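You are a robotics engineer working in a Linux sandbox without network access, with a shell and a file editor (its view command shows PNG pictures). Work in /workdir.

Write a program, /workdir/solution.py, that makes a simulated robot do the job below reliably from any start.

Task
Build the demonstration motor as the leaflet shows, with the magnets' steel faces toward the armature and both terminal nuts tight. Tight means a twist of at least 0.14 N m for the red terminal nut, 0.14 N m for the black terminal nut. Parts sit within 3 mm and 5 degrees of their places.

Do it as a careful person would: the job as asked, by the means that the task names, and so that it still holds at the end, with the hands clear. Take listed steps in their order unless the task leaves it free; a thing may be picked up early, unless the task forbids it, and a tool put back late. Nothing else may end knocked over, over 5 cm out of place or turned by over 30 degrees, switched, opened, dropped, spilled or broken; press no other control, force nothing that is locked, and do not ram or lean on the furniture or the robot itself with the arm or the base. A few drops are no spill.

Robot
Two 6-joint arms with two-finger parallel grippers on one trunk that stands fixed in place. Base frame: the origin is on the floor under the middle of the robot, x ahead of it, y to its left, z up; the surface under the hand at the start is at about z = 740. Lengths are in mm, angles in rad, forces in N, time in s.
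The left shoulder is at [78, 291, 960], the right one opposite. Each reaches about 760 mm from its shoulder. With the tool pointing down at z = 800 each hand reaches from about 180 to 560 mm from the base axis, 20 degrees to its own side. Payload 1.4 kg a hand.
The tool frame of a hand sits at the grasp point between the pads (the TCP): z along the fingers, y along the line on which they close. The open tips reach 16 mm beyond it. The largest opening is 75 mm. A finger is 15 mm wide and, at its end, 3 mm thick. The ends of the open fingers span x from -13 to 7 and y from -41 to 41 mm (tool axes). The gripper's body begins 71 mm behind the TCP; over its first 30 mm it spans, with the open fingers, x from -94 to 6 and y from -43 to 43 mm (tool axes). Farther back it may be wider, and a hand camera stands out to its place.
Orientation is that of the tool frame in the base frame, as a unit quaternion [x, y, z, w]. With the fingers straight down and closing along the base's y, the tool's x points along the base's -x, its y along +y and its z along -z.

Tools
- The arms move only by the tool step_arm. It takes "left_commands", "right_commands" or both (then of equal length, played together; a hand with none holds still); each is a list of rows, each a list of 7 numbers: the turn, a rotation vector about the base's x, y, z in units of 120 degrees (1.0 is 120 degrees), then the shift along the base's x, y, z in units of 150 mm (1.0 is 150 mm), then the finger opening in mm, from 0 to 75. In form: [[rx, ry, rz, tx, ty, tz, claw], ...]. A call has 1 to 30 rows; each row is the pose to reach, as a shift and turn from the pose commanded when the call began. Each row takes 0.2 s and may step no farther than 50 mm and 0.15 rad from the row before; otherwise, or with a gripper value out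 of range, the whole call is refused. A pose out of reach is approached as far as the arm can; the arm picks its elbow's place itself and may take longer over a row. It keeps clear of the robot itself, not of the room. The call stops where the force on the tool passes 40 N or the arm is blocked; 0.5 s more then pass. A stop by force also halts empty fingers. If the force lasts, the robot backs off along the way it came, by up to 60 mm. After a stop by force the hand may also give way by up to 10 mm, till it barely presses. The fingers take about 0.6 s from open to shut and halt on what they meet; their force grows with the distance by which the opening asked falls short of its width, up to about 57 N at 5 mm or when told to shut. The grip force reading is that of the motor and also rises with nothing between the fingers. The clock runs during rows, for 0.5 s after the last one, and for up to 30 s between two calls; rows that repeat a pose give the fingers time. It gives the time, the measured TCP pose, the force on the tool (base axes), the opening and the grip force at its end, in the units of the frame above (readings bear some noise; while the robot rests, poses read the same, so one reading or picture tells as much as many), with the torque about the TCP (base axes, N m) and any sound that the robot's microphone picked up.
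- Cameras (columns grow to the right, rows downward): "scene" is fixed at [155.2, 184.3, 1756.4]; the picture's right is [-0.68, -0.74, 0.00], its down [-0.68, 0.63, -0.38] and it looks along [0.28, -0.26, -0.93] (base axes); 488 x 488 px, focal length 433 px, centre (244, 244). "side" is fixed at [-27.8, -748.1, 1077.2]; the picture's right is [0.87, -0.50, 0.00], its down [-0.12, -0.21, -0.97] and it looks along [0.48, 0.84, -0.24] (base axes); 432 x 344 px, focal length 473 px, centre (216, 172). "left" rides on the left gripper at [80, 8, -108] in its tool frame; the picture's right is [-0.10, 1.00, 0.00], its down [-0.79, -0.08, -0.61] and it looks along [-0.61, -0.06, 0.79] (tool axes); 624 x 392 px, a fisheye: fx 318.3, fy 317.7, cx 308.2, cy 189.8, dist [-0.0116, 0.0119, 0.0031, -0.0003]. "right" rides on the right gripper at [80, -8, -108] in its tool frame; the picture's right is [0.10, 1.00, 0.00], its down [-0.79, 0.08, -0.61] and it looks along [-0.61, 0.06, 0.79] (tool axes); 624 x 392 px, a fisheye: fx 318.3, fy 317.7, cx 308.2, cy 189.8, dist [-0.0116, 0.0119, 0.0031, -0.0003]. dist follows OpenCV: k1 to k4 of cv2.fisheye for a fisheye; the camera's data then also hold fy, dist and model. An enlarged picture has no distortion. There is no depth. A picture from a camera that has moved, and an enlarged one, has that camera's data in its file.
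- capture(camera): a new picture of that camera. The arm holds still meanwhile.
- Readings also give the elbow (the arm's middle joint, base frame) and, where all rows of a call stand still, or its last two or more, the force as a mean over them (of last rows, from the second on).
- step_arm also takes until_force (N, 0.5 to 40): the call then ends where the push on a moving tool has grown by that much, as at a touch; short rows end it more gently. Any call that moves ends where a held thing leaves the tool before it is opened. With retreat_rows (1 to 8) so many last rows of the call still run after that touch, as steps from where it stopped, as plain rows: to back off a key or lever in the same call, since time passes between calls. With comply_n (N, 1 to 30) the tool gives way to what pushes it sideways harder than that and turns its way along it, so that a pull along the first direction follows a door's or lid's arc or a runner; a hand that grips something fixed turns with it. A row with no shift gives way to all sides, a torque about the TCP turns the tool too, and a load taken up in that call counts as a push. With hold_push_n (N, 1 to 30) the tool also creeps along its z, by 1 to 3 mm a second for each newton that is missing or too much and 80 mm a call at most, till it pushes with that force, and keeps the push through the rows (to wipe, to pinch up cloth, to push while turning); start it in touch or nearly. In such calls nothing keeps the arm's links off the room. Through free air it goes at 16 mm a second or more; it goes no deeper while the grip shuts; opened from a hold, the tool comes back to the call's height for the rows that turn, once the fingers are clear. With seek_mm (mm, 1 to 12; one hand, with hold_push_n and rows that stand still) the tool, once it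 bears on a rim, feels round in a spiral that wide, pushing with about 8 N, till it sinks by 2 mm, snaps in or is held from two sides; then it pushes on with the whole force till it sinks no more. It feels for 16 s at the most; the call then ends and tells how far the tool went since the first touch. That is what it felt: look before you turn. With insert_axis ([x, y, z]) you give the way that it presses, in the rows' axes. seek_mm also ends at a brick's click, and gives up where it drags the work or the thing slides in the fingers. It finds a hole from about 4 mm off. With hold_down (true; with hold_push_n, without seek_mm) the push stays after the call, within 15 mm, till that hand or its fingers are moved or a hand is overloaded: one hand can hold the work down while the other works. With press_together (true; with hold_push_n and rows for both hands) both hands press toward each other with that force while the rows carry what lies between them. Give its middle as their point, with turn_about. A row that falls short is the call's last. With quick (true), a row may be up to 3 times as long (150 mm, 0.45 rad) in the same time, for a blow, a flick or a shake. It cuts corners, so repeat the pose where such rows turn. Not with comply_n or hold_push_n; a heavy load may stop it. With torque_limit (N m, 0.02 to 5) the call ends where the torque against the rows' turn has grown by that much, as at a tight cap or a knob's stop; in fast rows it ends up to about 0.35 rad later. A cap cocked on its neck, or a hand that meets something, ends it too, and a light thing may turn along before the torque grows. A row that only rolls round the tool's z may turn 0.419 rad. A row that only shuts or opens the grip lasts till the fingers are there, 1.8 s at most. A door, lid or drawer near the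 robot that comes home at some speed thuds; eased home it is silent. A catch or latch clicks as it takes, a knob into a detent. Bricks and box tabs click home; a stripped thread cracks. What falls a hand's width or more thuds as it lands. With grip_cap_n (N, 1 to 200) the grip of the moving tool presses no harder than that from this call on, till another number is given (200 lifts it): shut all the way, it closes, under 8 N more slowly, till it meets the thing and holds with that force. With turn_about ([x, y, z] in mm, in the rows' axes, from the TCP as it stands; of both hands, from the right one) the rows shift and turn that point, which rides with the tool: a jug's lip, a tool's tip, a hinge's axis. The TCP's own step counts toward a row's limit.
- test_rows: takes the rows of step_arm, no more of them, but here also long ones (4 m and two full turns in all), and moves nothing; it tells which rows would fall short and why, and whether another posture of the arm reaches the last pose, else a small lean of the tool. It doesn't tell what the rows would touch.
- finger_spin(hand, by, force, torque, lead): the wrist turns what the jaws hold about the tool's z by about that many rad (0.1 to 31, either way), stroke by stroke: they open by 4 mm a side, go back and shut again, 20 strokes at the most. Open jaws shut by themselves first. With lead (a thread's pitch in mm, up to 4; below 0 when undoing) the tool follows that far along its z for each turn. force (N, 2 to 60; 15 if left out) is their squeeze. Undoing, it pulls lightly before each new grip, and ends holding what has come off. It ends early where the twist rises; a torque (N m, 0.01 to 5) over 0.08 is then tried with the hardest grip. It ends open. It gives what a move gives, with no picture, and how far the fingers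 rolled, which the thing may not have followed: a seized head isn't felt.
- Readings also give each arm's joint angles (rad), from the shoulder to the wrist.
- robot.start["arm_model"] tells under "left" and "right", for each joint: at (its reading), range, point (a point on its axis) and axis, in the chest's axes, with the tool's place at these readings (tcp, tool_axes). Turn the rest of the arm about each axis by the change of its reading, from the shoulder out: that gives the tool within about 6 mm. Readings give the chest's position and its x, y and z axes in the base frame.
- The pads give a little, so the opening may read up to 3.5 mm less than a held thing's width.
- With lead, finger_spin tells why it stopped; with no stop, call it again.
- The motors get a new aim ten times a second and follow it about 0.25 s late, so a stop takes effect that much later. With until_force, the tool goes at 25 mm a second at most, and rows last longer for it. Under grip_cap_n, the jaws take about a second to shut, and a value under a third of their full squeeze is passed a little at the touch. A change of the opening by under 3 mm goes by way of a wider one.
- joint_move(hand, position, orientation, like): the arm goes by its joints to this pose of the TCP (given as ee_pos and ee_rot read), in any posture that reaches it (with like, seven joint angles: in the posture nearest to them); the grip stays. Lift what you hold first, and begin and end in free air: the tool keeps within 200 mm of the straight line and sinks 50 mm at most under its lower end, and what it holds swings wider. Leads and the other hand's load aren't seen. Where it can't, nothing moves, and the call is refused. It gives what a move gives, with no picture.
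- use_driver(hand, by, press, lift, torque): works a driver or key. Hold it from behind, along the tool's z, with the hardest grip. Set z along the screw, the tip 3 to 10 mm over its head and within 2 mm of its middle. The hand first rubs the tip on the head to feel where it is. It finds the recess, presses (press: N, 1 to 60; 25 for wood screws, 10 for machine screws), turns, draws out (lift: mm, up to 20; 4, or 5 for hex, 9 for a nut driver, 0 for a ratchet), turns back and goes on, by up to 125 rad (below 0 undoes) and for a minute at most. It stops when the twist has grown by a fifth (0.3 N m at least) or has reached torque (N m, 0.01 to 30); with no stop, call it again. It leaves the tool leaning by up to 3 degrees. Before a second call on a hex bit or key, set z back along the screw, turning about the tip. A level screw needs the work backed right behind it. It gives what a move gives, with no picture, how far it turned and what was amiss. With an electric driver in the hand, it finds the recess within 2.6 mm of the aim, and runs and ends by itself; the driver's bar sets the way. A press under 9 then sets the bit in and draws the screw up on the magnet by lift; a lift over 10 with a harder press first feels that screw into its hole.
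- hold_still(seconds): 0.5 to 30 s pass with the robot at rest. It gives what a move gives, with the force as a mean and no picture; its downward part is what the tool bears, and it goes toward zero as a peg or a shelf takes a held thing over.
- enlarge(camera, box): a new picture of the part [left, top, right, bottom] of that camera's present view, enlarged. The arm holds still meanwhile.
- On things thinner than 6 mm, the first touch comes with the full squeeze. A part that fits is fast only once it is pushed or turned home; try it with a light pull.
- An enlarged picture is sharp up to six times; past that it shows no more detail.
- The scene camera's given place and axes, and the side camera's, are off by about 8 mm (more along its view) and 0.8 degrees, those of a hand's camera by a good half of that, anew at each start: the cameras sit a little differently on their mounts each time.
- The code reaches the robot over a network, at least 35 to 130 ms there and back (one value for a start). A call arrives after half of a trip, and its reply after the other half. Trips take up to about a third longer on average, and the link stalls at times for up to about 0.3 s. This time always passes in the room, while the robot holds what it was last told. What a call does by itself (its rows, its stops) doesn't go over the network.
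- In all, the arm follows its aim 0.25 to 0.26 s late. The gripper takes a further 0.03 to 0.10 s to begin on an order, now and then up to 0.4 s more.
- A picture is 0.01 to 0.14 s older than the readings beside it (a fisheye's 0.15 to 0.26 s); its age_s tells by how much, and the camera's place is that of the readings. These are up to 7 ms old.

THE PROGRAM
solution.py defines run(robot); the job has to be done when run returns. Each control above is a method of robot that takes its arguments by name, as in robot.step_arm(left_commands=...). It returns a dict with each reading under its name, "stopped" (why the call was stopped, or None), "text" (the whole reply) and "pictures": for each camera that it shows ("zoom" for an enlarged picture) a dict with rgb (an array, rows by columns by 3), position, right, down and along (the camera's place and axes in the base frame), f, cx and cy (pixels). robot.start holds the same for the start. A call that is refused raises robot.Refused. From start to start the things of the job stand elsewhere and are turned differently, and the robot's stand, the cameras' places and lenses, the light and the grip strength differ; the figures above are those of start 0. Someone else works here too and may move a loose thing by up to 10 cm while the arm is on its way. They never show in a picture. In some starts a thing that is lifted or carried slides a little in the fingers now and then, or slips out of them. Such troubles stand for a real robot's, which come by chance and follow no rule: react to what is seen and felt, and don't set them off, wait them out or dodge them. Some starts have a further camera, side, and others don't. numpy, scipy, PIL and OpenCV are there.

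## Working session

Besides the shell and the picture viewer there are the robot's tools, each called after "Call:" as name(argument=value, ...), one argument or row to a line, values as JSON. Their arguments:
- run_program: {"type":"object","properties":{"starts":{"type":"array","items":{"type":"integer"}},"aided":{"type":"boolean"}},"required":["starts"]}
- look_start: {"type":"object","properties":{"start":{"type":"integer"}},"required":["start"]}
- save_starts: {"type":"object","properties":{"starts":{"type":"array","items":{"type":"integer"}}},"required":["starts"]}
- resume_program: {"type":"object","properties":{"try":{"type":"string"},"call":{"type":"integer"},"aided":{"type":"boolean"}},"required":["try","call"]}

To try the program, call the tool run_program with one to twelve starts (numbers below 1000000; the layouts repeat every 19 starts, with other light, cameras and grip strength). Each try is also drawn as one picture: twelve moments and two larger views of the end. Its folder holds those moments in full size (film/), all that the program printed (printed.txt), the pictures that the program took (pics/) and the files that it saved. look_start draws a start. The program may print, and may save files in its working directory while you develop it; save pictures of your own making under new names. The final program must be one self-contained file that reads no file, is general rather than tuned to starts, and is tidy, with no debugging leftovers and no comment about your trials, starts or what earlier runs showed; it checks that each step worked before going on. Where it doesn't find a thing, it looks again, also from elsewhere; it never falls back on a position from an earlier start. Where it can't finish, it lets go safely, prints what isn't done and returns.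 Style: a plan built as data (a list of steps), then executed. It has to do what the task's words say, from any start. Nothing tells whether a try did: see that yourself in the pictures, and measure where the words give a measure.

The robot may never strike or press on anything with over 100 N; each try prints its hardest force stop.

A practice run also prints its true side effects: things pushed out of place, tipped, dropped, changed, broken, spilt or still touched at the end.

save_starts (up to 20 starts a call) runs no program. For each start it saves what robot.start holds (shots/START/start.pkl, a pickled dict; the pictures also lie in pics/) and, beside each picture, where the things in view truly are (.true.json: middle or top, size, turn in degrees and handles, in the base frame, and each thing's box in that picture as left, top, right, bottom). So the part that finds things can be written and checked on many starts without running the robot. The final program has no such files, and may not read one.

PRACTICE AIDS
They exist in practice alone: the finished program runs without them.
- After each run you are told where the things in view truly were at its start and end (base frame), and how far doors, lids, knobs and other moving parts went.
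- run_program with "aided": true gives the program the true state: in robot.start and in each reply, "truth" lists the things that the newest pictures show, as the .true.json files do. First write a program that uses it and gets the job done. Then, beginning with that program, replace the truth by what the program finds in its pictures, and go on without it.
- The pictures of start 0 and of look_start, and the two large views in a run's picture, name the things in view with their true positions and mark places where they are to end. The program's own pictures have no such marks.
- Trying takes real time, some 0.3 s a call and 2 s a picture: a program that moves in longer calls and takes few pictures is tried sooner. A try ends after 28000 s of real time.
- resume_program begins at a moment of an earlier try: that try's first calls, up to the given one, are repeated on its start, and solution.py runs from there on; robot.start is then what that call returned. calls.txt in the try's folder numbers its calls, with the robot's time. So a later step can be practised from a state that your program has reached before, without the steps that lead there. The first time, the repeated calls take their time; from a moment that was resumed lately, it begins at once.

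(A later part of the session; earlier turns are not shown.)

```bash
cd /workdir && cat src/c_parts.py src/d_calib.py
```

```text
# ----------------------------------------------------------------------------
# The kit and the gripper, in mm
# ----------------------------------------------------------------------------

DECK = 22.0


def base_shape():
    s = Shape().prism(rounded(95, 70, 6), 2, DECK, 'wood')
    for k, magnet, terminal in ((1, 'blue', 'black'), (-1, 'red', 'red')):
        s.mark(oblong(k * 64 - 4.3, k * 64 + 4.3, -9.3, 9.3), DECK, 'hole')
        s.mark(oblong(-40.4, -3.6, k * 32 - 8.4, k * 32 + 8.4), DECK, 'hole')
        s.mark(oblong(25.25, 42.75, k * 31.85 - 23.8, k * 31.85 + 23.8), DECK)
        s.mark(ring(9, 32, -22, k * 55), DECK, magnet).mark(ring(9, 32, 62, k * 55), DECK, terminal)
        s.prism(ring(2.4, 16, 34, k * 46), DECK, DECK + 19.5, 'brass')
    return s.finish()


def post_shape():
    s = Shape().box(-3.95, 3.95, -13, 13, 12, 43.3, 'brass').box(-3.95, 3.95, -9, 9, 0, 12, 'brass')
    horn = np.array([[2.85, 43.3], [13, 43.3], [13, 54], [4.85, 54], [2.85, 51]])
    for k in (1, -1):
        s.prism(horn * [k, 1], -3.95, 3.95, 'brass', ALONG_X)
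    return s.finish()


def armature_shape():
    s = Shape()
    for x0, x1, r0, r1, paint in ((-78, 78, 2.5, 2.5, 'steel'), (-37, -7, 20, 20, 'iron'),
                                  (-45, -37, 12.5, 18.5, 'copper'), (-7, 1, 18.5, 12.5, 'copper'),
                                  (1, 23, 5, 5, 'brown'), (23, 45, 8, 8, 'copper'),
                                  (55, 59, 5.3, 5.3, 'brass'), (-59, -55, 5.3, 5.3, 'brass')):
        s.prism(ring(r0, 24), x0, x1, paint, ALONG_X, ring(r1, 24))
    return s.finish()


def magnet_shape(paint):
    s = Shape().box(-17.8, 17.8, -8, 6.2, 9, 59.8, paint).box(-17.8, 17.8, -8, 8, 0, 9, paint)
    return s.box(-17.8, 17.8, 6.2, 7.9, 9, 59.8, 'steel').finish()


def holder_shape():
    s = Shape().prism(rounded(8, 23, 2), 0, 13, 'brown').mark(ring(2.86, 24, 0, -14.1), 13, 'hole')
    return s.box(-5.5, 5.5, 22, 23, 13, 44, 'copper').box(-5.5, 5.5, 5, 22, 13, 13.7, 'copper').finish()


def nut_shape(paint):
    s = Shape().prism(ring(9.8), 4, 14, paint).prism(ring(6.6), 0, 4, paint)
    return s.mark(ring(2.87, 24), 14, 'hole').mark(ring(2.87, 24), 0, 'hole', -1.0).finish()


def rack_shape():
    """The piece of the rack round one post."""
    return Shape().box(-30, 30, -22.5, 22.5, 0, 16, 'dark').finish()


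def plate_shape():
    s = Shape().box(-45, 45, -20, 20, 0, 3, 'dark')
    return s.prism(ring(2.2, 12, -21), 3, 12, 'dark').prism(ring(2.2, 12, 21), 3, 12, 'dark').finish()


def cradle_shape():
    s = Shape().prism(rounded(80, 30, 2), 0, 3, 'dark')
    for x in (-64, 64):
        s.box(x - 4, x + 4, -13, 13, 3, 31.5, 'dark')
        s.box(x - 4, x + 4, -13, -2.85, 31.5, 42, 'dark').box(x - 4, x + 4, 2.85, 13, 31.5, 42, 'dark')
    return s.finish()


# Sections of a finger: z, how far back it reaches in x, and how thick it is.
FINGER = np.array([(16, -1, 2.7), (13, -5, 3.4), (8, -11.5, 4.2), (0, -20.5, 5.7), (-12, -31, 7.9),
                   (-21, -39, 11.8), (-31, -47.5, 16), (-40, -60.5, 19.8), (-51, -92, 24)])


def finger_shape(side):
    levels = [np.array([(back, 0, z), (6.2, 0, z), (6.2, side * thick, z), (back, side * 0.6 * thick, z)])
              for z, back, thick in FINGER]
    s = Shape()
    for low, high in zip(levels, levels[1:]):
        s.solid(low, high, 'dark', 'none')
    return s.box(-95, 8, *sorted((0, side * 24)), -75, -51, 'dark', 'none').finish()


FINGERS = {side: finger_shape(side) for side in (1, -1)}
PALM = Shape().box(-95, 8, -46, 46, -100, -60, 'dark', 'none').finish()


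def gripper_points():
    """Points all over the gripper, and how each shifts with half the grip's width and half the opening."""
    points, inner = [], []
    for z in (16, 13, 9, 4, -2, -8, -15, -23, -32, -41, -51):
        back, thick = (np.interp(-z, -FINGER[:, 0], FINGER[:, k]) for k in (1, 2))
        for x in np.linspace(back, 6.2, int((6.2 - back) / (5 + 0.15 * (16 - z))) + 2):
            for side in (1, -1):
                points += [(x, 0, z), (x, side * thick, z)]
                inner += [(side, 0), (0, side)]
    body = [(x, y, -60) for x in np.linspace(-95, 8, 7) for y in np.linspace(-46, 46, 7)]
    body += [(x, y, z) for x in (-97, 10) for y in (-50, 0, 50) for z in (-85, -110)]
    body += [(x, y, z) for x in (65, 81, 97) for y in (-22, 0, 22) for z in (-103, -135)]
    body += [(x, y, z) for x, y in ring(40, 8, -44) for z in (-140, -175, -210)]
    return np.array(points + body, float), np.array(inner + [(0, 0)] * len(body), float)


GRIPPER, GRIPPER_SHIFT = gripper_points()


def gripper(width, opening):
    """Points on all that the fingers sweep from that opening to that width."""
    return GRIPPER + np.outer(GRIPPER_SHIFT @ [width / 2, opening / 2], [0, 1, 0])


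def grips(point, yaws, width, cost=0.0, leans=range(-180, 180, 15), pad=(-1, 0, 10)):
    """Tool poses, in a part's frame, that put a point of the pads on a point of the part."""
    rots = [tool_rot(np.radians(yaw), np.radians(lean)) for yaw in yaws for lean in leans]
    return [(pose(point - rot @ pad, rot), width, cost) for rot in rots]


def tipped(x_deg, y_deg):
    return pose(rot=turn((0, np.radians(y_deg), 0)) @ turn((np.radians(x_deg), 0, 0)))


class Kind:
    """A sort of thing: its shape, its telling paint, ways to grip it, turns that change nothing, ways it can lie."""

    def __init__(self, name, shape, paint, ways=(), twins=(np.eye(4),), rests=((0, 0),), perch=None):
        self.name, self.shape, self.paint, self.twins = name, shape, paint, np.array(twins)
        self.tools = np.array([self.twins @ G for G, _, _ in ways])
        self.widths = np.array([width for _, width, _ in ways], float)
        self.costs = np.array([cost for _, _, cost in ways])
        self.rests = [lifted(T, -apply(T, shape.corners)[:, 2].min()) for T in (tipped(*r) for r in rests)]
        self.fixture, self.perch = (None, []) if perch is None else (perch[0], [pose((0, 0, perch[1]))])


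def turns_about(axis, count):
    return [pose(rot=turn(np.array(axis) * 2 * np.pi * k / count)) for k in range(count)]


def magnet_kind(paint):
    ways = grips((0, 0, 42), (90, -90), 35.6) + grips((0, 0, 42), (0, 180), 16, 0.2)
    for y in (-4, 4):
        ways += grips((0, y, 44), (90, -90), 35.6, 0.6)
    return Kind(f'{paint} magnet', magnet_shape(paint), paint, ways,
                rests=((0, 0), (90, 0), (-90, 0), (0, 90), (0, -90)))


def nut_kind(paint):
    ways = grips((0, 0, 9.5), (0,), 19.6, leans=(0,), pad=(0, 0, 10))
    for z, cost in ((9.5, 0.1), (12.0, 0.5)):
        ways += grips((0, 0, z), (0,), 19.6, cost, [a for a in range(-175, 180, 10) if abs(a) > 10])
    return Kind(f'{paint} nut', nut_shape(paint), paint, ways, turns_about((0, 0, 1), 24),
                ((0, 0), (90, 0), (180, 0)))


def holder_kind():
    ways = grips((0, 0, 11), (0, 180), 46, 0.5)
    for y in (-12, -3, 6):
        ways += grips((0, y, 11), (90, -90), 16, 0.02 * abs(y + 3))
        ways += grips((0, y, 13.5), (90, -90), 16, 0.7, range(-45, 50, 15))
    for x in (-3, 3):
        ways += grips((x, 0, 8), (0, 180), 46, 1.0)
    return Kind('brush holder', holder_shape(), 'brown', ways,
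                rests=((0, 0), (0, 90), (0, -90), (-90, 0), (-214.6, 0)))


def post_kind():
    ways = grips((0, 0, 33), (90,), 7.9) + grips((0, 0, 33), (0,), 26, 0.3)
    for x in (-6, 6):
        ways += grips((x, 0, 33), (0,), 26, 1.0)
    return Kind('post', post_shape(), 'brass', ways, turns_about((0, 0, 1), 2), ((0, 0), (0, 90), (90, 0)),
                (rack_shape(), 4.0))


BASE = Kind('base', base_shape(), 'wood', grips((-14, 0, DECK + 0.5), (0, 180), 47.2, leans=range(-15, 35, 15)))
ARMATURE = Kind('armature', armature_shape(), 'copper',
                grips((-18, 0, -3), (0, 180), 40, leans=range(-45, 50, 15)), turns_about((1, 0, 0), 36),
                perch=(cradle_shape(), 34.0))
POST, HOLDER = post_kind(), holder_kind()
RED_MAGNET, BLUE_MAGNET = magnet_kind('red'), magnet_kind('blue')
RED_NUT, BLACK_NUT = nut_kind('red'), nut_kind('black')
PLATE = Kind('plate', plate_shape(), 'dark', twins=turns_about((0, 0, 1), 2))


# ----------------------------------------------------------------------------
# Calibration: one least-squares estimate of both arms, the cameras and the things on the table
# ----------------------------------------------------------------------------

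LINK_MASSES = (1.24, 0.85, 0.46, 0.35, 0.75)
FLEX = np.radians([0.0, 0.04, 0.02, 0.45, 0.7, 0.0])
PLAY = np.radians(0.13)


class Estimate:
    """Unknown poses and joint offsets with their priors, and the sightings that tie them together."""

    def __init__(self):
        self.value, self.prior, self.weight, self.sightings = [], [], [], []
        self.cov = np.zeros((0, 0))

    def add(self, value, cov):
        self.value.append(value)
        self.prior.append(value)
        self.weight.append(np.linalg.inv(cov))
        self.cov = np.pad(self.cov, (0, 6))
        self.cov[-6:, -6:] = cov
        return len(self.value) - 1

    def relate(self, eye, thing):
        """The thing's pose as the eye should see it, and how that moves with the unknowns."""
        C, slopes, noise = eye(self)
        T, own = thing(self)
        back = adjoint(inv(T))
        J = np.zeros((6, len(self.cov)))
        for sign, parts in ((-1, slopes), (1, own)):
            for k, M in parts.items():
                J[:, 6 * k:6 * k + 6] += sign * back @ M
        return inv(C) @ T, J, back @ noise @ back.T

    def expect(self, eye, thing):
        Z, J, noise = self.relate(eye, thing)
        return Z, J @ self.cov @ J.T + noise

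    def learn(self, eye, thing, Z, info):
        self.sightings.append((eye, thing, Z, info))
        for _ in range(5):
            A, b = np.zeros_like(self.cov), np.zeros(len(self.cov))
            for k, (value, prior, weight) in enumerate(zip(self.value, self.prior, self.weight)):
                A[6 * k:6 * k + 6, 6 * k:6 * k + 6] = weight
                b[6 * k:6 * k + 6] = weight @ (prior - value if value.ndim == 1 else gap(value, prior))
            for eye, thing, Z, info in self.sightings:
                expected, J, noise = self.relate(eye, thing)
                W = np.linalg.solve(np.eye(6) + info @ noise, info)
                miss = gap(expected, Z)
                if Z is not self.sightings[-1][2]:
                    W = W / (1 + miss @ W @ miss / 40)
                A += J.T @ W @ J
                b += J.T @ W @ miss
            self.cov = np.linalg.inv(A)
            step = (self.cov @ b).reshape(-1, 6)
            self.value = [v + s if v.ndim == 1 else v @ nudge(s) for v, s in zip(self.value, step)]
            if np.abs(step[:, 3:]).max() < 0.004:
                break

    def standing(self, T, cov):
        """A new unknown: the pose of a thing that stands still."""
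        k = self.add(T, cov)
        return lambda est: (est.value[k], {k: adjoint(est.value[k])})

    def fixed_camera(self, told):
        k = self.add(told, spread((8, 8, 12), 0.9))
        return lambda est: (est.value[k], {k: adjoint(est.value[k])}, np.zeros((6, 6)))


class TrueArm:
    """Where an arm truly is for given motor angles."""

    def __init__(self, estimate, chain, mount):
        self.est, self.chain = estimate, chain
        self.root = estimate.add(pose(chain.foot), spread((4, 4, 2), (0.4, 0.5, 0.05)))
        self.offset = estimate.add(np.zeros(6), np.diag(np.radians([2.5, 1, 1, 2.5, 2, 2.5]) ** 2))
        self.mount = estimate.add(mount, spread((4.5, 4.5, 6), 0.45))

    def flex(self, q):
        """How far the joints give under the weight of the links."""
        chain, frames = self.chain, self.chain.frames(q)
        p = chain.points
        centres = ((p[1] + p[2]) / 2, (p[2] + p[3]) / 2, p[4], p[5], p[5] + 50 * chain.home[:3, 2])
        weights = [(apply(frames[k + 2], c), 9.81e-3 * m) for k, (c, m) in enumerate(zip(centres, LINK_MASSES))]
        torque = np.zeros(6)
        for j in range(1, 5):
            axis, point = frames[j][:3, :3] @ chain.axes[j], apply(frames[j], p[j])
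            torque[j] = -sum(w * np.cross(axis, c - point)[2] for c, w in weights[j - 1:])
        return FLEX * torque

    def stand(self):
        return self.est.value[self.root] @ pose(-self.chain.foot)

    def tool(self, q):
        return self.stand() @ self.chain.forward(q + self.flex(q) + self.est.value[self.offset])

    def angles(self, T):
        """The motor angles that bring the tool truly to T."""
        q = self.chain.inverse(inv(self.stand()) @ T)[0] - self.est.value[self.offset]
        return q - self.flex(q)

    def room(self, T):
        """For many true poses: rough motor angles, and their distance from the joints' limits."""
        q, room = self.chain.inverse(inv(self.stand()) @ T)
        q = q - self.est.value[self.offset]
        limits = self.chain.range
        return q, np.minimum(room, np.minimum(q - limits[:, 0], limits[:, 1] - q).min(-1))

    def eye(self, q):
        """The hand's camera at these motor angles, for the estimate."""
        bent = q + self.flex(q)

        def camera(est):
            stand, frames = self.stand(), self.chain.frames(bent + est.value[self.offset])
            C = stand @ frames[-1] @ self.chain.home @ est.value[self.mount]
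            joints = np.zeros((6, 6))
            for j in range(6):
                link = stand @ frames[j]
                axis = link[:3, :3] @ self.chain.axes[j]
                joints[:, j] = np.r_[np.cross(apply(link, self.chain.points[j]), axis), axis]
            own = adjoint(C)
            noise = own @ spread(0.4, 0.08) @ own.T + PLAY ** 2 * np.outer(joints[:, 0], joints[:, 0])
            return C, {self.root: adjoint(est.value[self.root]), self.offset: joints, self.mount: own}, noise
        return camera

    def own_eye(self, est):
        """The hand's camera in the tool's own frame."""
        C = est.value[self.mount]
        own = adjoint(C)
        return C, {self.mount: own}, own @ spread(0.1, 0.05) @ own.T
```

```bash
cd /workdir && cat src/d_relief.py src/d_search.py src/g_bench.py
```

```text
# ----------------------------------------------------------------------------
# A height map of the table, for keeping the gripper clear of things
# ----------------------------------------------------------------------------

MAP_CORNER, MAP_SIZE = np.array([60, -760]), np.array([860, 1420])
STAND_FRONT, STAND_HEIGHT = 140, 150


class Relief:
    def __init__(self, items, ground=None):
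        self.height = np.zeros(MAP_SIZE, np.uint8) if ground is None else ground.copy()
        self.widened = {}
        for shape, T in items:
            for normals, offsets, corners, _ in shape.solids:
                self.stamp(normals @ T[:3, :3].T, offsets + normals @ T[:3, :3].T @ T[:3, 3] + 0.4, apply(T, corners))

    def stamp(self, normals, offsets, corners):
        low = np.clip(corners[:, :2].min(0) - MAP_CORNER - 1, 0, MAP_SIZE).astype(int)
        high = np.clip(corners[:, :2].max(0) - MAP_CORNER + 2, 0, MAP_SIZE).astype(int)
        cells = np.moveaxis(np.mgrid[low[0]:high[0], low[1]:high[1]], 0, -1) + MAP_CORNER
        rise = np.where(np.abs(normals[:, 2]) < 1e-4, 1e-4, normals[:, 2])
        z = (offsets - cells @ normals[:, :2].T) / rise
        top, bottom = z[..., rise > 0].min(-1), z[..., rise < 0].max(-1)
        patch = self.height[low[0]:high[0], low[1]:high[1]]
        np.maximum(patch, np.where(top > bottom, np.clip(top - TABLE, 0, 255), 0).astype(np.uint8), out=patch)

    def under(self, points, margin):
        """The highest thing within the margin round each point, as a height in the base frame."""
        if margin not in self.widened:
            disc = cv2.getStructuringElement(cv2.MORPH_ELLIPSE, (2 * margin + 1, 2 * margin + 1))
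            self.widened[margin] = cv2.dilate(self.height, disc)
        i, j = (np.clip(points[..., k] - MAP_CORNER[k] + 0.5, 0, MAP_SIZE[k] - 1).astype(int) for k in (0, 1))
        return TABLE + self.widened[margin][i, j]

    def clearance(self, points, margin):
        return (points[..., 2] - self.under(points, margin)).min(-1)


# ----------------------------------------------------------------------------
# Finding things in a picture
# ----------------------------------------------------------------------------

def level_spread(T, across, height, tip_deg, yaw_deg):
    """A covariance for a thing at T that is given along the level and the vertical."""
    return carried(spread((across, across, height), (tip_deg, tip_deg, yaw_deg)), pose(rot=T[:3, :3]))


def judged(picture, shape, fit, others):
    """The fit, with its worth: how well edges and colours agree with it."""
    fit.worth = fit.share * paint_match(picture, shape, fit.T, others) * min(1.0, fit.count / 25)
    return fit


def cover(picture, allowed, shape, poses):
    """For many poses: the area that the shape's paints account for in the picture, less the area they don't."""
    C, total = inv(picture.T) @ poses, 0.0
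    eye = inv(C)[:, None, :3, 3]
    for paint, (points, normals, area) in shape.skin.items():
        step = 2 if paint == shape.faces[0][2] else 4
        points, normals = points[::step], normals[::step]
        facing = np.maximum((unit(eye - points) * normals).sum(-1), 0)
        uv = picture.project(apply(C, points))
        gain = np.where(picture.at(allowed, uv), picture.at(picture.like(paint), uv) - 0.45, -0.25)
        total = total + step * area * (facing * picture.shows(uv) * gain).sum(1)
    return total


def spots_of(picture, kind, allowed, count):
    """The pixels round which most of the kind's telling paint is seen."""
    scale = picture.f / (picture.T[2, 3] - TABLE) * kind.shape.radius
    shrink = max(1, int(scale / 12))
    small = cv2.resize(picture.like(kind.paint) * allowed, None, fx=1 / shrink, fy=1 / shrink,
                       interpolation=cv2.INTER_AREA)
    mass, spots = cv2.GaussianBlur(small, (0, 0), 0.3 * scale / shrink), []
    while len(spots) < count and mass.max() > 0.04:
        j, i = np.unravel_index(mass.argmax(), mass.shape)
        spots.append((np.array([i, j]) + 0.5) * shrink - 0.5)
        cv2.circle(mass, (int(i), int(j)), int(0.9 * scale / shrink) + 1, 0, -1)
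    return spots


def rough_poses(picture, allowed, kind, spot, floor):
    """Poses of a kind near a pixel that fit its colours: one for each way to lie and each half turn."""
    rng, found = np.random.default_rng(0), []
    radius = kind.shape.radius
    for rest in kind.rests + kind.perch:
        middle = apply(rest, kind.shape.skin[kind.paint][0].mean(0))
        centre = picture.on_level(spot, floor + middle[2])[0, :2]

        def poses(v):
            T = np.tile(np.eye(4), (len(v), 1, 1))
            T[:, :3, :3] = turn(np.outer(v[:, 2], UP))
            T[:, :3, 3] = np.c_[v[:, :2], np.full(len(v), floor)]
            return T @ pose((-middle[0], -middle[1], 0)) @ rest

        def climb(v):
            for width in (0.2, 0.12, 0.07, 0.035):
                tries = np.vstack([v, v + rng.normal(size=(50, 3)) * width * [radius, radius, 1.3]])
                score = cover(picture, allowed, kind.shape, poses(tries))
                v = tries[score.argmax()]
            found.append((score.max(), poses(v[None])[0]))
            return v

        tries = np.c_[centre + rng.normal(size=(400, 2)) * 0.16 * radius, np.linspace(0, 2 * np.pi, 400)]
        best = climb(tries[cover(picture, allowed, kind.shape, poses(tries)).argmax()])
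        if not any(np.allclose((rest @ twin @ inv(rest))[:2, :2], -np.eye(2)) for twin in kind.twins):
            climb(best + [0, 0, np.pi])
    return found


def overlap(shape, T, other, place):
    """The share of a shape's surface that lies well inside another shape."""
    points = np.vstack([skin[0][::3] for skin in shape.skin.values()])
    return (other.distance(apply(inv(place) @ T, points)) < -1.0).mean()


def fixture_under(kind, T):
    return kind.fixture, flat(T[0, 3], T[1, 3], yaw_of(T))


def is_perched(kind, T):
    return any(T[2, 2] > 0.98 and abs(T[2, 3] - TABLE - P[2, 3]) < 1.9 for P in kind.perch)


def search(picture, allowed, kind, others, floor, count=4):
    """Fits of a kind to the allowed parts of a picture, the best first; floor(point) is what it may lie on."""
    fits = []
    for spot in spots_of(picture, kind, allowed, count):
        rough = rough_poses(picture, allowed, kind, spot, floor(picture.on_level(spot, TABLE + DECK)[0]))
        if kind.fixture:
            rough = [(score, T) for score, T in rough if T[2, 2] < 0.98 or is_perched(kind, T) == (
                paint_match(picture, *fixture_under(kind, T), [(kind.shape, T, 1.0)]) > 0.35)]
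        for score, T in sorted(rough, key=lambda item: -item[0])[:5]:
            if score > 0.45 * max(0.0, *(score for score, _ in rough)):
                hiding = others + ([(*fixture_under(kind, T), 0.0)] if is_perched(kind, T) else [])
                cov = level_spread(T, 1.2 + 0.025 * kind.shape.radius, 0.4, 0.3, 4.0)
                fits.append(judged(picture, kind.shape, fit_edges(picture, kind.shape, T, cov, hiding), hiding))
    return sorted(fits, key=lambda fit: -fit.worth)


def filled(picture, outlines, grow=0):
    """A mask of the picture that holds the convex hull of each set of points."""
    mask = np.zeros(picture.rgb.shape[:2], np.uint8)
    for points in outlines:
        ahead = apply(inv(picture.T), points)
        if (ahead[:, 2] > 5).any():
            uv = np.clip(picture.project(ahead[ahead[:, 2] > 5]), -9000, 9000)
            cv2.fillConvexPoly(mask, cv2.convexHull(np.rint(uv).astype(np.int32)), 1)
    return cv2.dilate(mask, np.ones((2 * grow + 1, 2 * grow + 1), np.uint8)) > 0


def explained(picture, shape, T):
    """The pixels that a shape at T accounts for by their place and colour."""
    grow = int(2.5 * picture.f / np.linalg.norm(picture.T[:3, 3] - T[:3, 3])) + 1
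    mask = False
    for paint in shape.skin:
        outlines = [solid[2] for solid in shape.solids if solid[3] == paint]
        outlines += [points for points, _, own in shape.marks if own == paint]
        mask = mask | (filled(picture, [apply(T, P) for P in outlines], grow) & (picture.like(paint) > 0.1))
    return mask


def hull_of(mask, speck):
    """The convex hull of a mask, without its specks."""
    solid = cv2.morphologyEx(mask.astype(np.uint8), cv2.MORPH_OPEN, np.ones((speck, speck), np.uint8))
    hull = np.zeros_like(solid)
    if solid.any():
        cv2.fillConvexPoly(hull, cv2.convexHull(cv2.findNonZero(solid)), 1)
    return hull > 0


def table_map(picture, hidden):
    """From a picture of the whole table: the pixels where parts may be, and the heights of what bounds it."""
    speck = max(3, int(10 * picture.f / (picture.T[2, 3] - TABLE)))
    top = hull_of(picture.like('table') > 0.6, speck)
    inner = cv2.erode(top.astype(np.uint8), np.ones((2 * speck + 1, 2 * speck + 1), np.uint8)) > 0
    leaflet = hull_of((picture.like('paper') > 0.5) & inner & ~hidden, 2 * speck)
    cells = np.moveaxis(np.mgrid[:MAP_SIZE[0], :MAP_SIZE[1]], 0, -1) + MAP_CORNER
    x, y = cells[..., 0], cells[..., 1]
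    uv = picture.pixel(np.dstack([x, y, np.full(x.shape, TABLE)]))
    on_top, on_leaflet = (picture.at(mask, uv) & picture.shows(uv) for mask in (top, leaflet))
    on_leaflet = np.maximum.accumulate(on_leaflet, 0)
    foot = ndimage.minimum_filter1d(np.where(on_leaflet, x, 9999).min(0), 81)
    ground = np.where(on_leaflet, np.clip(8 + 1.6 * (x - foot), 0, 255), 0)
    ground[x < STAND_FRONT] = STAND_HEIGHT
    ground[(y < y[on_top].min(initial=-500)) | (y > y[on_top].max(initial=500))] = 255
    return top & ~leaflet & ~hidden, ground.astype(np.uint8)


# ----------------------------------------------------------------------------
# What is where on the table
# ----------------------------------------------------------------------------

SURE = 0.42
KIT = {ARMATURE: 1, POST: 2, RED_MAGNET: 1, BLUE_MAGNET: 1, HOLDER: 2, RED_NUT: 1, BLACK_NUT: 1}


class Thing:
    def __init__(self, kind, T):
        self.kind, self.T = kind, T


class Bench:
    """The base's pose, the loose parts, the seated parts (in the base's frame) and the fixtures."""

    def __init__(self, robot):
        self.robot, self.estimate = robot, Estimate()
        self.hands = [Hand(robot, name, self.estimate) for name in HANDS]
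        self.scene = self.estimate.fixed_camera(Picture(robot.start['pictures']['scene']).told)
        self.ground = np.full(MAP_SIZE, 80, np.uint8)
        self.base, self.loose, self.seated, self.fixtures = None, [], {}, []

    def mounted(self, base):
        return [(BASE.shape, base)] + [(seat.kind.shape, base @ T) for seat, T in self.seated.items()]

    def items(self, but=None):
        loose = [(thing.kind.shape, thing.T) for thing in self.loose if thing is not but]
        return self.fixtures + loose + ([] if self.base is None or but is BASE else self.mounted(self.base))

    def relief(self, but=None):
        return Relief(self.items(but), self.ground)

    def around(self, T, but=None):
        """The shapes near a pose, which may hide it from a camera."""
        return [(shape, P, 0.0 if shape is BASE.shape else 0.8) for shape, P in self.items(but)
                if np.linalg.norm((P - T)[:2, 3]) < shape.radius + 130]

    def floor(self, point):
        if self.base is not None and (np.abs(apply(inv(self.base), point)[:2]) < (95, 70)).all():
            return TABLE + DECK
        return TABLE

    # The whole table, from the scene camera or from a raised hand

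    def overview(self, picture):
        """Maps the table's bounds from a scene picture, and gives the pixels where parts may be."""
        picture.T = self.scene(self.estimate)[0]
        arms = filled(picture, [points for hand in self.hands for points in hand.outlines()])
        allowed, self.ground = table_map(picture, arms)
        return allowed

    def open_table(self, picture, hand):
        """The pixels of a hand's picture where parts may be."""
        uv = np.moveaxis(np.mgrid[:picture.size[0], :picture.size[1]], 0, -1).reshape(-1, 2)
        free = Relief([], self.ground).under(picture.on_level(uv, TABLE + 10), 1) < TABLE + 85
        fingers = filled(picture, [apply(T, solid[2]) for shape, T, _ in hand.body() for solid in shape.solids], 5)
        return free.reshape(picture.size).T & ~fingers

    def find_base(self, picture, allowed):
        for fit in search(picture, allowed, BASE, [], lambda point: TABLE, 2)[:3]:
            parts = [(shape, T, 1.0) for shape, T in self.mounted(fit.T)[1:]]
            cov = level_spread(fit.T, 2.0, 0.4, 0.3, 2.0)
            fit = judged(picture, BASE.shape, fit_edges(picture, BASE.shape, fit.T, cov, parts), parts)
            if fit.worth > SURE:
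                self.base = levelled(fit.T)
                return fit
        return None

    def find_parts(self, picture, allowed, kinds, hiding=()):
        """Adds the parts that the picture shows and that are not yet accounted for."""
        for shape, T in self.items():
            allowed = allowed & ~explained(picture, shape, T)
        for kind in kinds:
            others = list(hiding) + [(shape, T, 0.0) for shape, T in self.items()]
            for fit in search(picture, allowed, kind, others, self.floor, 3 + KIT.get(kind, 0)):
                if fit.worth < SURE or not self.missing(kind):
                    break
                if any(overlap(kind.shape, fit.T, shape, T) > 0.3 for shape, T in self.items()
                       if shape is not kind.fixture):
                    continue
                found = [(kind.shape, fit.T)]
                if kind is PLATE:
                    self.fixtures += found
                else:
                    self.loose.append(Thing(kind, fit.T))
                if is_perched(kind, fit.T):
                    found.append(fixture_under(kind, fit.T))
                    self.fixtures = [(shape, T) for shape, T in self.fixtures
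                                     if np.linalg.norm((T - fit.T)[:2, 3]) > 20] + found[1:]
                for shape, T in found:
                    allowed = allowed & ~explained(picture, shape, T)

    def missing(self, kind):
        known = [shape for shape, _ in self.items()].count(kind.shape)
        return max(0, KIT.get(kind, 1) - known)

    def survey(self, held=None):
        """Finds everything anew in the scene camera's picture."""
        picture = mosaic(self.robot)
        allowed = self.overview(picture)
        self.loose = []
        if not self.find_base(picture, allowed):
            self.base = None
        kinds = [kind for kind in (PLATE, *KIT) if self.missing(kind) > (kind is held)]
        self.find_parts(picture, allowed, kinds)

    # Single things, close up

    def sight_base(self, hand, picture, hiding=(), doubt=1.0):
        """The base's pose as this hand sees it, or None; the bench's own idea of it follows."""
        rng, best = np.random.default_rng(0), None
        cov = level_spread(self.base, 2.5 * doubt, 1.5, 0.5, 1.2 * doubt)
        start, others = self.base, hand.body() + list(hiding) + self.around(self.base, BASE)
        for _ in range(8):
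            for width in (cov, 0.3 * cov):
                parts = others + [(shape, T, 1.2) for shape, T in self.mounted(start)[1:]]
                fit = fit_edges(picture, BASE.shape, start, width, parts)
                start = fit.T
            if best is None or judged(picture, BASE.shape, fit, parts).worth > best.worth:
                best = judged(picture, BASE.shape, fit, parts)
            if best.worth > 0.55:
                break
            start = self.base @ nudge(np.linalg.cholesky(cov) @ rng.normal(size=6) * [2.5, 2.5, 1, 1, 1, 2.5])
        if best.worth < 0.36:
            return None
        self.base = levelled(best.T)
        return best.T

    def sight_part(self, hand, thing):
        """A loose part's pose as this hand sees it from close by, or None."""
        kind, shape = thing.kind, thing.kind.shape
        picture = hand.look(apply(thing.T, shape.corners), 34)
        others = hand.body() + self.around(thing.T, thing)
        middle = apply(thing.T, shape.middle)
        starts = [thing.T]
        if kind in (RED_MAGNET, BLUE_MAGNET):
            starts.append(thing.T @ pose(rot=turn((0, 0, np.pi))))
        fits = [fit_edges(picture, shape, T, level_spread(T, 3.5, 1.6, 0.6, 3.0), others) for T in starts]
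        best = max((judged(picture, shape, fit, others) for fit in fits), key=lambda fit: fit.worth)
        if best.worth < 0.6:
            near = filled(picture, [middle + np.c_[ring(shape.radius + 25, 12), np.zeros(12)],
                                    apply(thing.T, shape.corners)], 20) & self.open_table(picture, hand)
            for other, T, _ in self.around(thing.T, thing):
                near &= ~explained(picture, other, T)
            for fit in search(picture, near, kind, others, self.floor, 2)[:2]:
                fit = fit_edges(picture, shape, fit.T, level_spread(fit.T, 2.0, 1.6, 0.6, 2.0), others)
                if judged(picture, shape, fit, others).worth > best.worth + 0.08:
                    best = fit
        return best.T if best.worth > 0.36 else None


def levelled(T):
    return flat(T[0, 3], T[1, 3], yaw_of(T))
```

```bash
cd /workdir && cat src/e_hand.py src/f_plan.py dev.py t2.py mk.sh vm.py
```

```text
# ----------------------------------------------------------------------------
# One arm with its gripper and camera
# ----------------------------------------------------------------------------

class Trouble(Exception):
    """Something did not go as planned, and the step has to look again."""


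class Hand:
    def __init__(self, robot, name, estimate):
        self.robot, self.name = robot, name
        self.side = 1 if name == 'left' else -1
        self.chain = Chain(robot.start['arm_model'][name], np.array(robot.start['chest position']))
        self.read(robot.start)
        self.aim, self.claw, self.parked = self.reading, 75.0, False
        mount = inv(self.reading) @ Picture(robot.start['pictures'][name]).told
        self.arm = TrueArm(estimate, self.chain, mount)

    def read(self, reply):
        def get(what):
            return np.array(reply[f'{self.name}_{what}'], float)
        self.reading = pose(get('ee_pos'), Rotation.from_quat(get('ee_rot')).as_matrix())
        self.q = self.chain.inverse(self.reading)[0]
        self.opening, self.moment = float(get('opening')), get('moment')
        return reply

    @property
    def tool(self):
        """Where the tool truly is."""
        return self.arm.tool(self.q)

    @property
    def camera(self):
        return self.tool @ self.arm.est.value[self.arm.mount]

    def body(self):
        """The gripper's shapes where they hide things from a camera."""
        tool = self.tool
        return [(PALM, tool, 2.0)] + [(finger, tool @ pose((0, side * self.opening / 2, 0)), 1.3)
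                                      for side, finger in FINGERS.items()]

    def outlines(self):
        """Sets of points whose hulls hold the gripper and the links."""
        chain, frames = self.chain, self.chain.frames(self.q)
        joints = [apply(frames[j], chain.points[j]) for j in range(1, 5)]
        ball = 60.0 * np.vstack([np.eye(3), -np.eye(3), unit(np.mgrid[-1:2:2, -1:2:2, -1:2:2].reshape(3, -1).T)])
        links = [np.vstack([a + ball, b + ball]) for a, b in zip(joints, joints[1:])]
        return links + [(apply(self.tool, gripper(0, 75))[:, None] + 0.3 * ball).reshape(-1, 3)]

    def rows(self, path, claws):
        rows = [[float(v) for v in (*turn_of(P[:3, :3] @ self.aim[:3, :3].T) / np.radians(120),
                                    *(P[:3, 3] - self.aim[:3, 3]) / 150, min(claw, 75))] for P, claw in zip(path, claws)]
        return {f'{self.name}_commands': rows}

    def play(self, path, claws=None, **options):
        """Sends motor poses as rows, and tells whether they ran to their end without meeting a torque limit.

        self.aim follows the pose that the robot was last told."""
        steps, last = [], self.aim
        for P, claw in zip(path, [self.claw] * len(path) if claws is None else claws):
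            step = gap(last, P)
            count = int(max(np.linalg.norm(step[:3]) / 48, np.linalg.norm(step[3:]) / 0.147)) + 1
            steps += [(last @ nudge(step * (k + 1) / count), claw) for k in range(count)]
            last = P
        self.parked = False
        for first in range(0, len(steps), 30):
            reply = self.read(self.robot.step_arm(**self.rows(*zip(*steps[first:first + 30])), **options))
            self.aim, self.claw = steps[first:first + 30][-1]
            if reply['stopped']:
                self.aim = self.reading
                if 'torque grew' in reply['stopped']:
                    return False
                raise Trouble(reply['stopped'])
        return True

    def motor(self, T):
        return self.chain.forward(self.arm.angles(T))

    def follow(self, path, **options):
        """Goes through these true poses, one to a row."""
        return self.play([self.motor(T) for T in path], **options)

    def paced(self, path, step=38.0):
        """Rows from the present aim along a dense path of motor poses, with gentle ends."""
        path = [self.aim] + list(path)
        steps = np.array([gap(A, B) for A, B in zip(path, path[1:])])
        cost = np.maximum(np.linalg.norm(steps[:, :3], axis=1) / step, np.linalg.norm(steps[:, 3:], axis=1) / 0.125)
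        along = np.r_[0, np.cumsum(cost + 1e-9)]
        count = int(np.ceil(along[-1])) + 1
        pace = np.minimum(1.0, 0.5 * np.minimum(np.arange(1, count + 1), np.arange(count, 0, -1)))
        rows = []
        for s in np.cumsum(pace) / pace.sum() * along[-1]:
            k = min(np.searchsorted(along, s) - 1, len(steps) - 1)
            rows.append(path[k] @ nudge(steps[k] * (s - along[k]) / (along[k + 1] - along[k])))
        return rows

    def slide(self, *path, step=25.0):
        """Goes straight from one true pose to the next."""
        rows = self.paced([self.motor(T) for T in path], step)
        self.play(rows + rows[-1:])

    def descend(self, T, heights, step=4.0):
        """Comes down to T by way of these heights above it, making up at each for how the arm trails."""
        trim = np.zeros(3)
        for height in heights:
            self.slide(pose(trim) @ lifted(T, height), step=step)
            trim += np.clip(lifted(T, height)[:3, 3] - self.tool[:3, 3], -8, 8)

    def raised(self, q, height):
        """Motor angles with the tool higher: straight up as far as the arm reaches, then from the shoulder."""
        if height <= 0:
            return q
        steps = np.linspace(0, height, 12)
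        poses = np.repeat(self.chain.forward(q)[None], len(steps), 0)
        poses[:, 2, 3] += steps
        angles, room = self.chain.inverse(poses)
        k = int(np.cumprod(room[1:] > min(0.06, room[0]) - 1e-3).sum())
        q = angles[k] if k else q.copy()
        q[1] -= (height - steps[k]) / abs(self.chain.jacobian(q)[2, 1])
        return q

    def rise(self, height, step=12.0):
        q = self.chain.inverse(self.aim)[0]
        self.play(self.paced([self.chain.forward(self.raised(q, h)) for h in np.linspace(0, height, 6)[1:]], step))

    def route(self, q0, q1, points, relief, margin=14, headroom=12):
        """Motor angles from q0 to q1 that lift these points of the tool over what stands on the table."""
        line = [q0 + s * (q1 - q0) for s in np.linspace(0, 1, 31)]
        lift, path = np.zeros(len(line)), line
        for _ in range(3):
            tools = np.array([self.arm.tool(q) for q in path])
            need = ndimage.maximum_filter1d(lift + headroom - relief.clearance(apply(tools, points), margin), 3)
            need = np.minimum(np.maximum.accumulate(need), np.maximum.accumulate(need[::-1])[::-1])
            if (need < lift + 2).all():
                break
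            lift = np.clip(np.maximum(lift, need), 0, 160)
            path = [self.raised(q, h) for q, h in zip(line, lift)]
        up = [self.raised(q0, h) for h in np.linspace(0, lift[0], 6)[1:-1]]
        down = [self.raised(q1, h) for h in np.linspace(lift[-1], 0, 6)[1:]]
        return up + path + down

    def reaches(self, path):
        some = [path[int(k)] for k in np.linspace(0, len(path) - 1, min(len(path), 30))]
        return 'every row is in reach' in self.robot.test_rows(**self.rows(some, [self.claw] * len(some)))['text']

    def travel(self, T, relief, claw=None, load=np.zeros((0, 3)), then=()):
        """Goes by the joints to the true pose T, over whatever is in the way, if it can go on to the poses then."""
        claw = self.claw if claw is None else claw
        points = np.vstack([gripper(0, min(75, max(claw, self.opening))), load])
        path = self.route(self.chain.inverse(self.aim)[0], self.arm.angles(T), points, relief)
        rows = self.paced([self.chain.forward(q) for q in path])
        if not self.reaches(rows + [self.motor(P) for P in then]):
            raise Trouble(f'the {self.name} arm does not reach there')
        rows += rows[-1:] * 2
        self.play(rows, [self.claw if k < 3 < len(rows) - 4 else claw for k in range(len(rows))])
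        if np.linalg.norm(gap(self.aim, self.reading)[:3]) > 14:
            self.aim = self.reading
            raise Trouble(f'the {self.name} arm fell short')

    def park(self, relief, **options):
        """Tucks the hand in beside its shoulder, out of the way of the other arm and of the scene camera."""
        if not self.parked:
            self.travel(pose(self.chain.foot + [126, self.side * 32, -25], tool_rot(self.side * 1.55)), relief, **options)
            self.parked = True

    def grip(self, claw, **options):
        self.play([self.aim] * 3, [claw] * 3, **options)

    def look(self, points, border=12):
        """An enlarged picture of these points from the hand's camera."""
        rays = apply(inv(self.camera), points)
        angle = np.arctan2(np.linalg.norm(rays[:, :2], axis=1), rays[:, 2])
        data = self.robot.start['pictures'][self.name]
        uv = unit(rays[:, :2]) * angle[:, None] * data['f'] + [data['cx'], data['cy']]
        picture = enlarged(self.robot, self.name, uv, border, 330)
        picture.T = self.camera
        return picture


def enlarged(robot, camera, uv, border, widest):
    """An enlarged picture of a square around these pixels of the camera."""
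    size = np.array(np.shape(robot.start['pictures'][camera]['rgb'])[1::-1])
    low, high = np.clip(uv.min(0), 0, size), np.clip(uv.max(0), 0, size)
    width = int(np.clip((high - low).max() + 2 * border, size[0] / 6, widest))
    corner = np.clip((low + high - width) / 2, 0, size - width).astype(int)
    box = [int(v) for v in (*corner, *corner + width)]
    return Picture(robot.enlarge(camera=camera, box=box)['pictures']['zoom'])


def mosaic(robot, count=3):
    """The scene camera's whole view, put together from enlarged pieces of equal exposure."""
    rows, columns = np.shape(robot.start['pictures']['scene']['rgb'])[:2]
    du, dv = (columns - 2) // count, (rows - 2) // count
    boxes = [[i * du, j * dv, (i + 1) * du + 2, (j + 1) * dv + 2] for j in range(count) for i in range(count)]
    pieces = [robot.enlarge(camera='scene', box=box)['pictures']['zoom'] for box in boxes]
    corners = np.rint([(pieces[0]['cy'] - p['cy'], pieces[0]['cx'] - p['cx']) for p in pieces]).astype(int)
    whole = np.zeros((*(corners[-1] + np.shape(pieces[-1]['rgb'])[:2]), 3), np.float32)
    for piece, (j, i) in zip(pieces, corners):
        rgb = np.asarray(piece['rgb'], np.float32) + 0.01
        patch = whole[j:j + rgb.shape[0], i:i + rgb.shape[1]]
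        shared = patch > 0
        patch[:] = rgb * (patch[shared].sum() / rgb[shared].sum() if shared.any() else 1.0)
    return Picture(dict(pieces[0], rgb=whole))


# ----------------------------------------------------------------------------
# Choosing grips
# ----------------------------------------------------------------------------

HOVER = 45.0
PLAY_TO_TAKE, PLAY_TO_LEAVE = 16.0, 9.0
NEVER = 1e3
RELAY = 2.5


def reach_cost(hand, tools):
    """What it costs an arm to work at these true poses, and just above them."""
    room = np.minimum(hand.arm.room(tools)[1], hand.arm.room(lifted(tools, HOVER))[1])
    lean = np.arccos(np.clip(-tools[..., 2, 2], -1, 1))
    return np.where(room < 0.05, NEVER, np.maximum(0, (0.25 - room) / 0.13) ** 2 + 1.5 * lean ** 2)


def crowding_cost(relief, tools, widths, play):
    """What it costs to have the gripper, that much wider open than the widths, at these poses."""
    cost = np.full(tools.shape[:-2], NEVER)
    steep = tools[..., 2, 2] < -0.55
    for width in np.unique(widths):
        chosen = steep & (widths == width)
        points = apply(tools[chosen], gripper(width, min(width + play, 75)))
        tight, snug, roomy = (relief.clearance(points, margin) for margin in (1, 4, 8))
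        cost[chosen] = np.where(tight < 1, NEVER, 1.0 * (snug < 1) + 0.4 * (roomy < 1) + 0.3 * (tight < 2))
    return cost


def grip_costs(hands, kind, T, relief, play):
    """The cost of each hand, grip and twin for a part at T."""
    tools = T @ kind.tools
    reach = np.array([reach_cost(hand, tools) for hand in hands])
    useful = (reach < NEVER).any(0)
    crowding = np.full(useful.shape, NEVER)
    widths = np.broadcast_to(kind.widths[:, None], useful.shape)
    crowding[useful] = crowding_cost(relief, tools[useful], widths[useful], play)
    return reach + crowding + kind.costs[:, None] / 2


def free_spots(relief, count=7):
    """Open places on the table, well apart, beginning with those that both arms reach best."""
    grid = np.array([(x, y, TABLE) for x in range(280, 520, 15) for y in range(-450, 451, 15)], float)
    near = np.hypot(grid[:, 0] - 340, 0.6 * grid[:, 1])
    near += 120 * (relief.under(grid, 70) > TABLE) + 1e4 * (relief.under(grid, 45) > TABLE)
    spots = []
    for _ in range(count):
        if near.min() < 1e4:
            spots.append(grid[near.argmin(), :2])
            near += 1e4 * (np.linalg.norm(grid[:, :2] - spots[-1], axis=1) < 110)
    return spots


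class Move:
    """One pick and place: the hand, its pose on the part, the grip's width and where the part goes."""

    def __init__(self, hand, grip, width, target, final, cost):
        self.hand, self.grip, self.width, self.target, self.final, self.cost = hand, grip, width, target, final, cost


def next_move(hands, kind, T, goal, goal_costs, relief, extra=0.0):
    """The first move of the cheapest way to the goal, if need be by way of the table; None if there is none."""
    take = grip_costs(hands, kind, T, relief, PLAY_TO_TAKE) + extra
    targets, leave, onward = [goal], goal_costs[None], np.zeros(1)
    if (take.min(2) + goal_costs.min(2)).min() > RELAY:
        rests = kind.rests if T[2, 2] < 0.9 else kind.rests[:1]
        yaws = np.radians(np.arange(0, 360, 30))
        relays = [(flat(x, y, yaw) @ rest, rest[2, 2] < 0.9) for x, y in free_spots(relief) for rest in rests
                  for yaw in (yaws if len(kind.twins) < 3 or rest[2, 2] < 0.9 or kind is ARMATURE else yaws[:1])]
        targets += [R for R, _ in relays]
        leave = np.array([goal_costs] + [grip_costs(hands, kind, R, relief, PLAY_TO_TAKE) for R, _ in relays])
        fee = RELAY + np.array([0.0] + [2.0 * lying for _, lying in relays])
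        onward = np.r_[0, np.full(len(relays), NEVER)]
        for _ in range(3):
            best = (leave.min(3) + onward[:, None, None]).min(0)
            onward[1:] = (fee + (leave.min(3) + best).min((1, 2)))[1:]
    total = take.min(2) + leave.min(3) + onward[:, None, None]
    if total.min() >= NEVER:
        return None
    n, h, g = np.unravel_index(total.argmin(), total.shape)
    i, j = take[h, g].argmin(), leave[n, h, g].argmin()
    target = targets[n] @ kind.twins[j] @ inv(kind.twins[i])
    return Move(hands[h], kind.tools[g, i], kind.widths[g], target, n == 0, total.min())
import sys,pickle,glob,time,os
src=''.join(open(f).read() for f in sorted(glob.glob('/workdir/src/*.py')))
exec(compile(src,'all','exec'),globals())
from PIL import Image
np.set_printoptions(precision=2,suppress=True,linewidth=170)
def draw(pic,items,k=1,others=(),crop=None):
    im=cv2.resize(pic.rgb,None,fx=k,fy=k,interpolation=cv2.INTER_CUBIC)
    for sh,T in items:
        _,uv,n,_=seen_edges(pic,sh,T,others,5000)
        for u in (uv+.5)*k-.5:
            x,y=int(round(u[0])),int(round(u[1]))
            im[y:y+(1 if k<2 else 2),x:x+(1 if k<2 else 2)]=(0,255,255)
    return im
def tile(ims,cols,out='/workdir/pics/m.png',size=None):
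    if size: ims=[cv2.resize(i,(size,int(size*i.shape[0]/i.shape[1])),interpolation=cv2.INTER_AREA) for i in ims]
    h=max(i.shape[0] for i in ims);w=max(i.shape[1] for i in ims)
    W=np.zeros((h*((len(ims)+cols-1)//cols),w*cols,3),np.uint8)
    for k,i in enumerate(ims): W[k//cols*h:k//cols*h+i.shape[0],k%cols*w:k%cols*w+i.shape[1]]=i
    Image.fromarray(W).save(out)
def rd(r,h): return pose(r[h+'_ee_pos'],Rotation.from_quat(r[h+'_ee_rot']).as_matrix())
def plot(series,w=300,h=240,title=''):
    im=np.full((h,w,3),255,np.uint8);X=np.concatenate([np.asarray(s[0],float) for s in series]);Y=np.concatenate([np.asarray(s[1],float) for s in series])
    x0,x1,y0,y1=X.min(),X.max()+1e-9,Y.min(),Y.max()+1e-9
    for s,c in zip(series,[(0,0,255),(255,0,0),(0,150,0),(200,120,0),(160,0,160),(0,160,160),(0,0,0)]):
        P=np.c_[8+(np.asarray(s[0])-x0)/(x1-x0)*(w-16),h-8-(np.asarray(s[1])-y0)/(y1-y0)*(h-30)].astype(np.int32)
        cv2.polylines(im,[P],False,c,1)
        for p in P: cv2.circle(im,tuple(int(v) for v in p),1,c,-1)
    cv2.putText(im,f'{title} x {x0:.1f}..{x1:.1f} y {y0:.2f}..{y1:.2f}',(3,13),0,.4,(0,0,0));cv2.rectangle(im,(0,0),(w-1,h-1),(180,180,180));return im
def scene(n):
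    d=pickle.load(open(f'/workdir/data/scene{n}.pkl','rb'));t=d['tiles'];im=np.zeros((1452,1452,3),np.uint8)
    for p in t:
        x,y=int(round(t[0]['cx']-p['cx'])),int(round(t[0]['cy']-p['cy']));im[y:y+488,x:x+488]=p['rgb']
    return Picture(dict(t[0],rgb=im)),d
exec(open('/workdir/dev.py').read())
S,cams=pickle.load(open('/workdir/data/colours.pkl','rb'))
K={'motor base':BASE,'armature':ARMATURE,'bearing post':POST,'red field magnet':RED_MAGNET,'blue field magnet':BLUE_MAGNET,'brush holder':HOLDER,'red terminal nut':RED_NUT,'black terminal nut':BLACK_NUT}
class Fake:
    def __init__(s,d): s.start=d['start'];s.t=list(d['tiles'])
    def enlarge(s,**k): return dict(pictures=dict(zoom=s.t.pop(0)))
def bench(n,true_cam=True):
    d=pickle.load(open(f'/workdir/data/scene{n}.pkl','rb'));b=Bench(Fake(d))
    for H in b.hands: H.q=H.arm.angles(pose(H.chain.foot+[126,H.side*32,-25],tool_rot(H.side*1.55)))
    if true_cam: b.estimate.value[-1]=cams[n]
    return b,d
if __name__=='__main__':
  _s=search;LOG=[]
  def search(p,a,k,*r):
    global PIC;PIC=p;f=_s(p,a,k,*r);LOG.append((k,f));return f
  ims=[]
  for n in map(int,sys.argv[1:]):
    b,d=bench(n);t0=time.time();LOG.clear();b.survey();out=[]
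    for k,fits in LOG:
        tr=[t for t in d['truth'] if K.get(t['name']) is k];good=[];bad=0
        for f in fits:
            c=apply(f.T,k.shape.middle);ok=False
            for i,t in enumerate(tr):
                e=np.degrees(wrap(yaw_of(f.T)-np.radians(t['yaw'])))
                if np.linalg.norm(c-t['centre'])<(8 if k is BASE else 3.5) and (f.T[2,2]>.9)!=(t['centre'][2]==750) and ('nut' in k.name or abs(e)<10 or (k is POST and abs(e)>170)):
                    ok=True
                    if i not in [g[0] for g in good]: good.append((i,f.worth))
            if not ok: bad=max(bad,f.worth)
        out.append(k.name[:5]+k.name[-1]+' '+','.join(f'{w*100:.0f}' for _,w in good)+f'/{bad*100:.0f}'+('!!' if k is not PLATE and (len(good)<len(tr) or min(w for _,w in good)<max(bad,SURE)) else ''))
    print(n,' | '.join(out),len(b.loose),len(b.fixtures),round(time.time()-t0))
    ims.append(cv2.resize(b.relief().height[::-1,::-1],None,fx=.28,fy=.28,interpolation=cv2.INTER_AREA)[...,None].repeat(3,2).astype(float).__pow__(.5).__mul__(16).clip(0,255).astype(np.uint8))
  tile(ims[:12],3)
#!/bin/sh
cat /workdir/src/*.py /workdir/xhead.py /workdir/$1 > /workdir/solution.py && python3 -m py_compile /workdir/solution.py
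import sys,glob
from PIL import Image
run=sorted(glob.glob(f'/workdir/runs/{sys.argv[1]}*'))[-1];idx=sys.argv[2:]
fs=sorted(glob.glob(run+'/v*.jpg'))
if idx:
    keep=[]
    for s in idx:
        a=s.split('-');keep+=list(range(int(a[0]),int(a[-1])+1))
    fs=[f for i,f in enumerate(fs) if i in keep]
n=len(fs);cols=1 if n==1 else 2 if n<=4 else 3 if n<=9 else 4 if n<=16 else 6;w=min(500,1200//cols)
W=Image.new('RGB',(cols*w,(n+cols-1)//cols*w))
for k,f in enumerate(fs): W.paste(Image.open(f).resize((w,w),Image.LANCZOS),(k%cols*w,k//cols*w))
W.save('/workdir/pics/m.png');print(run,n)
```

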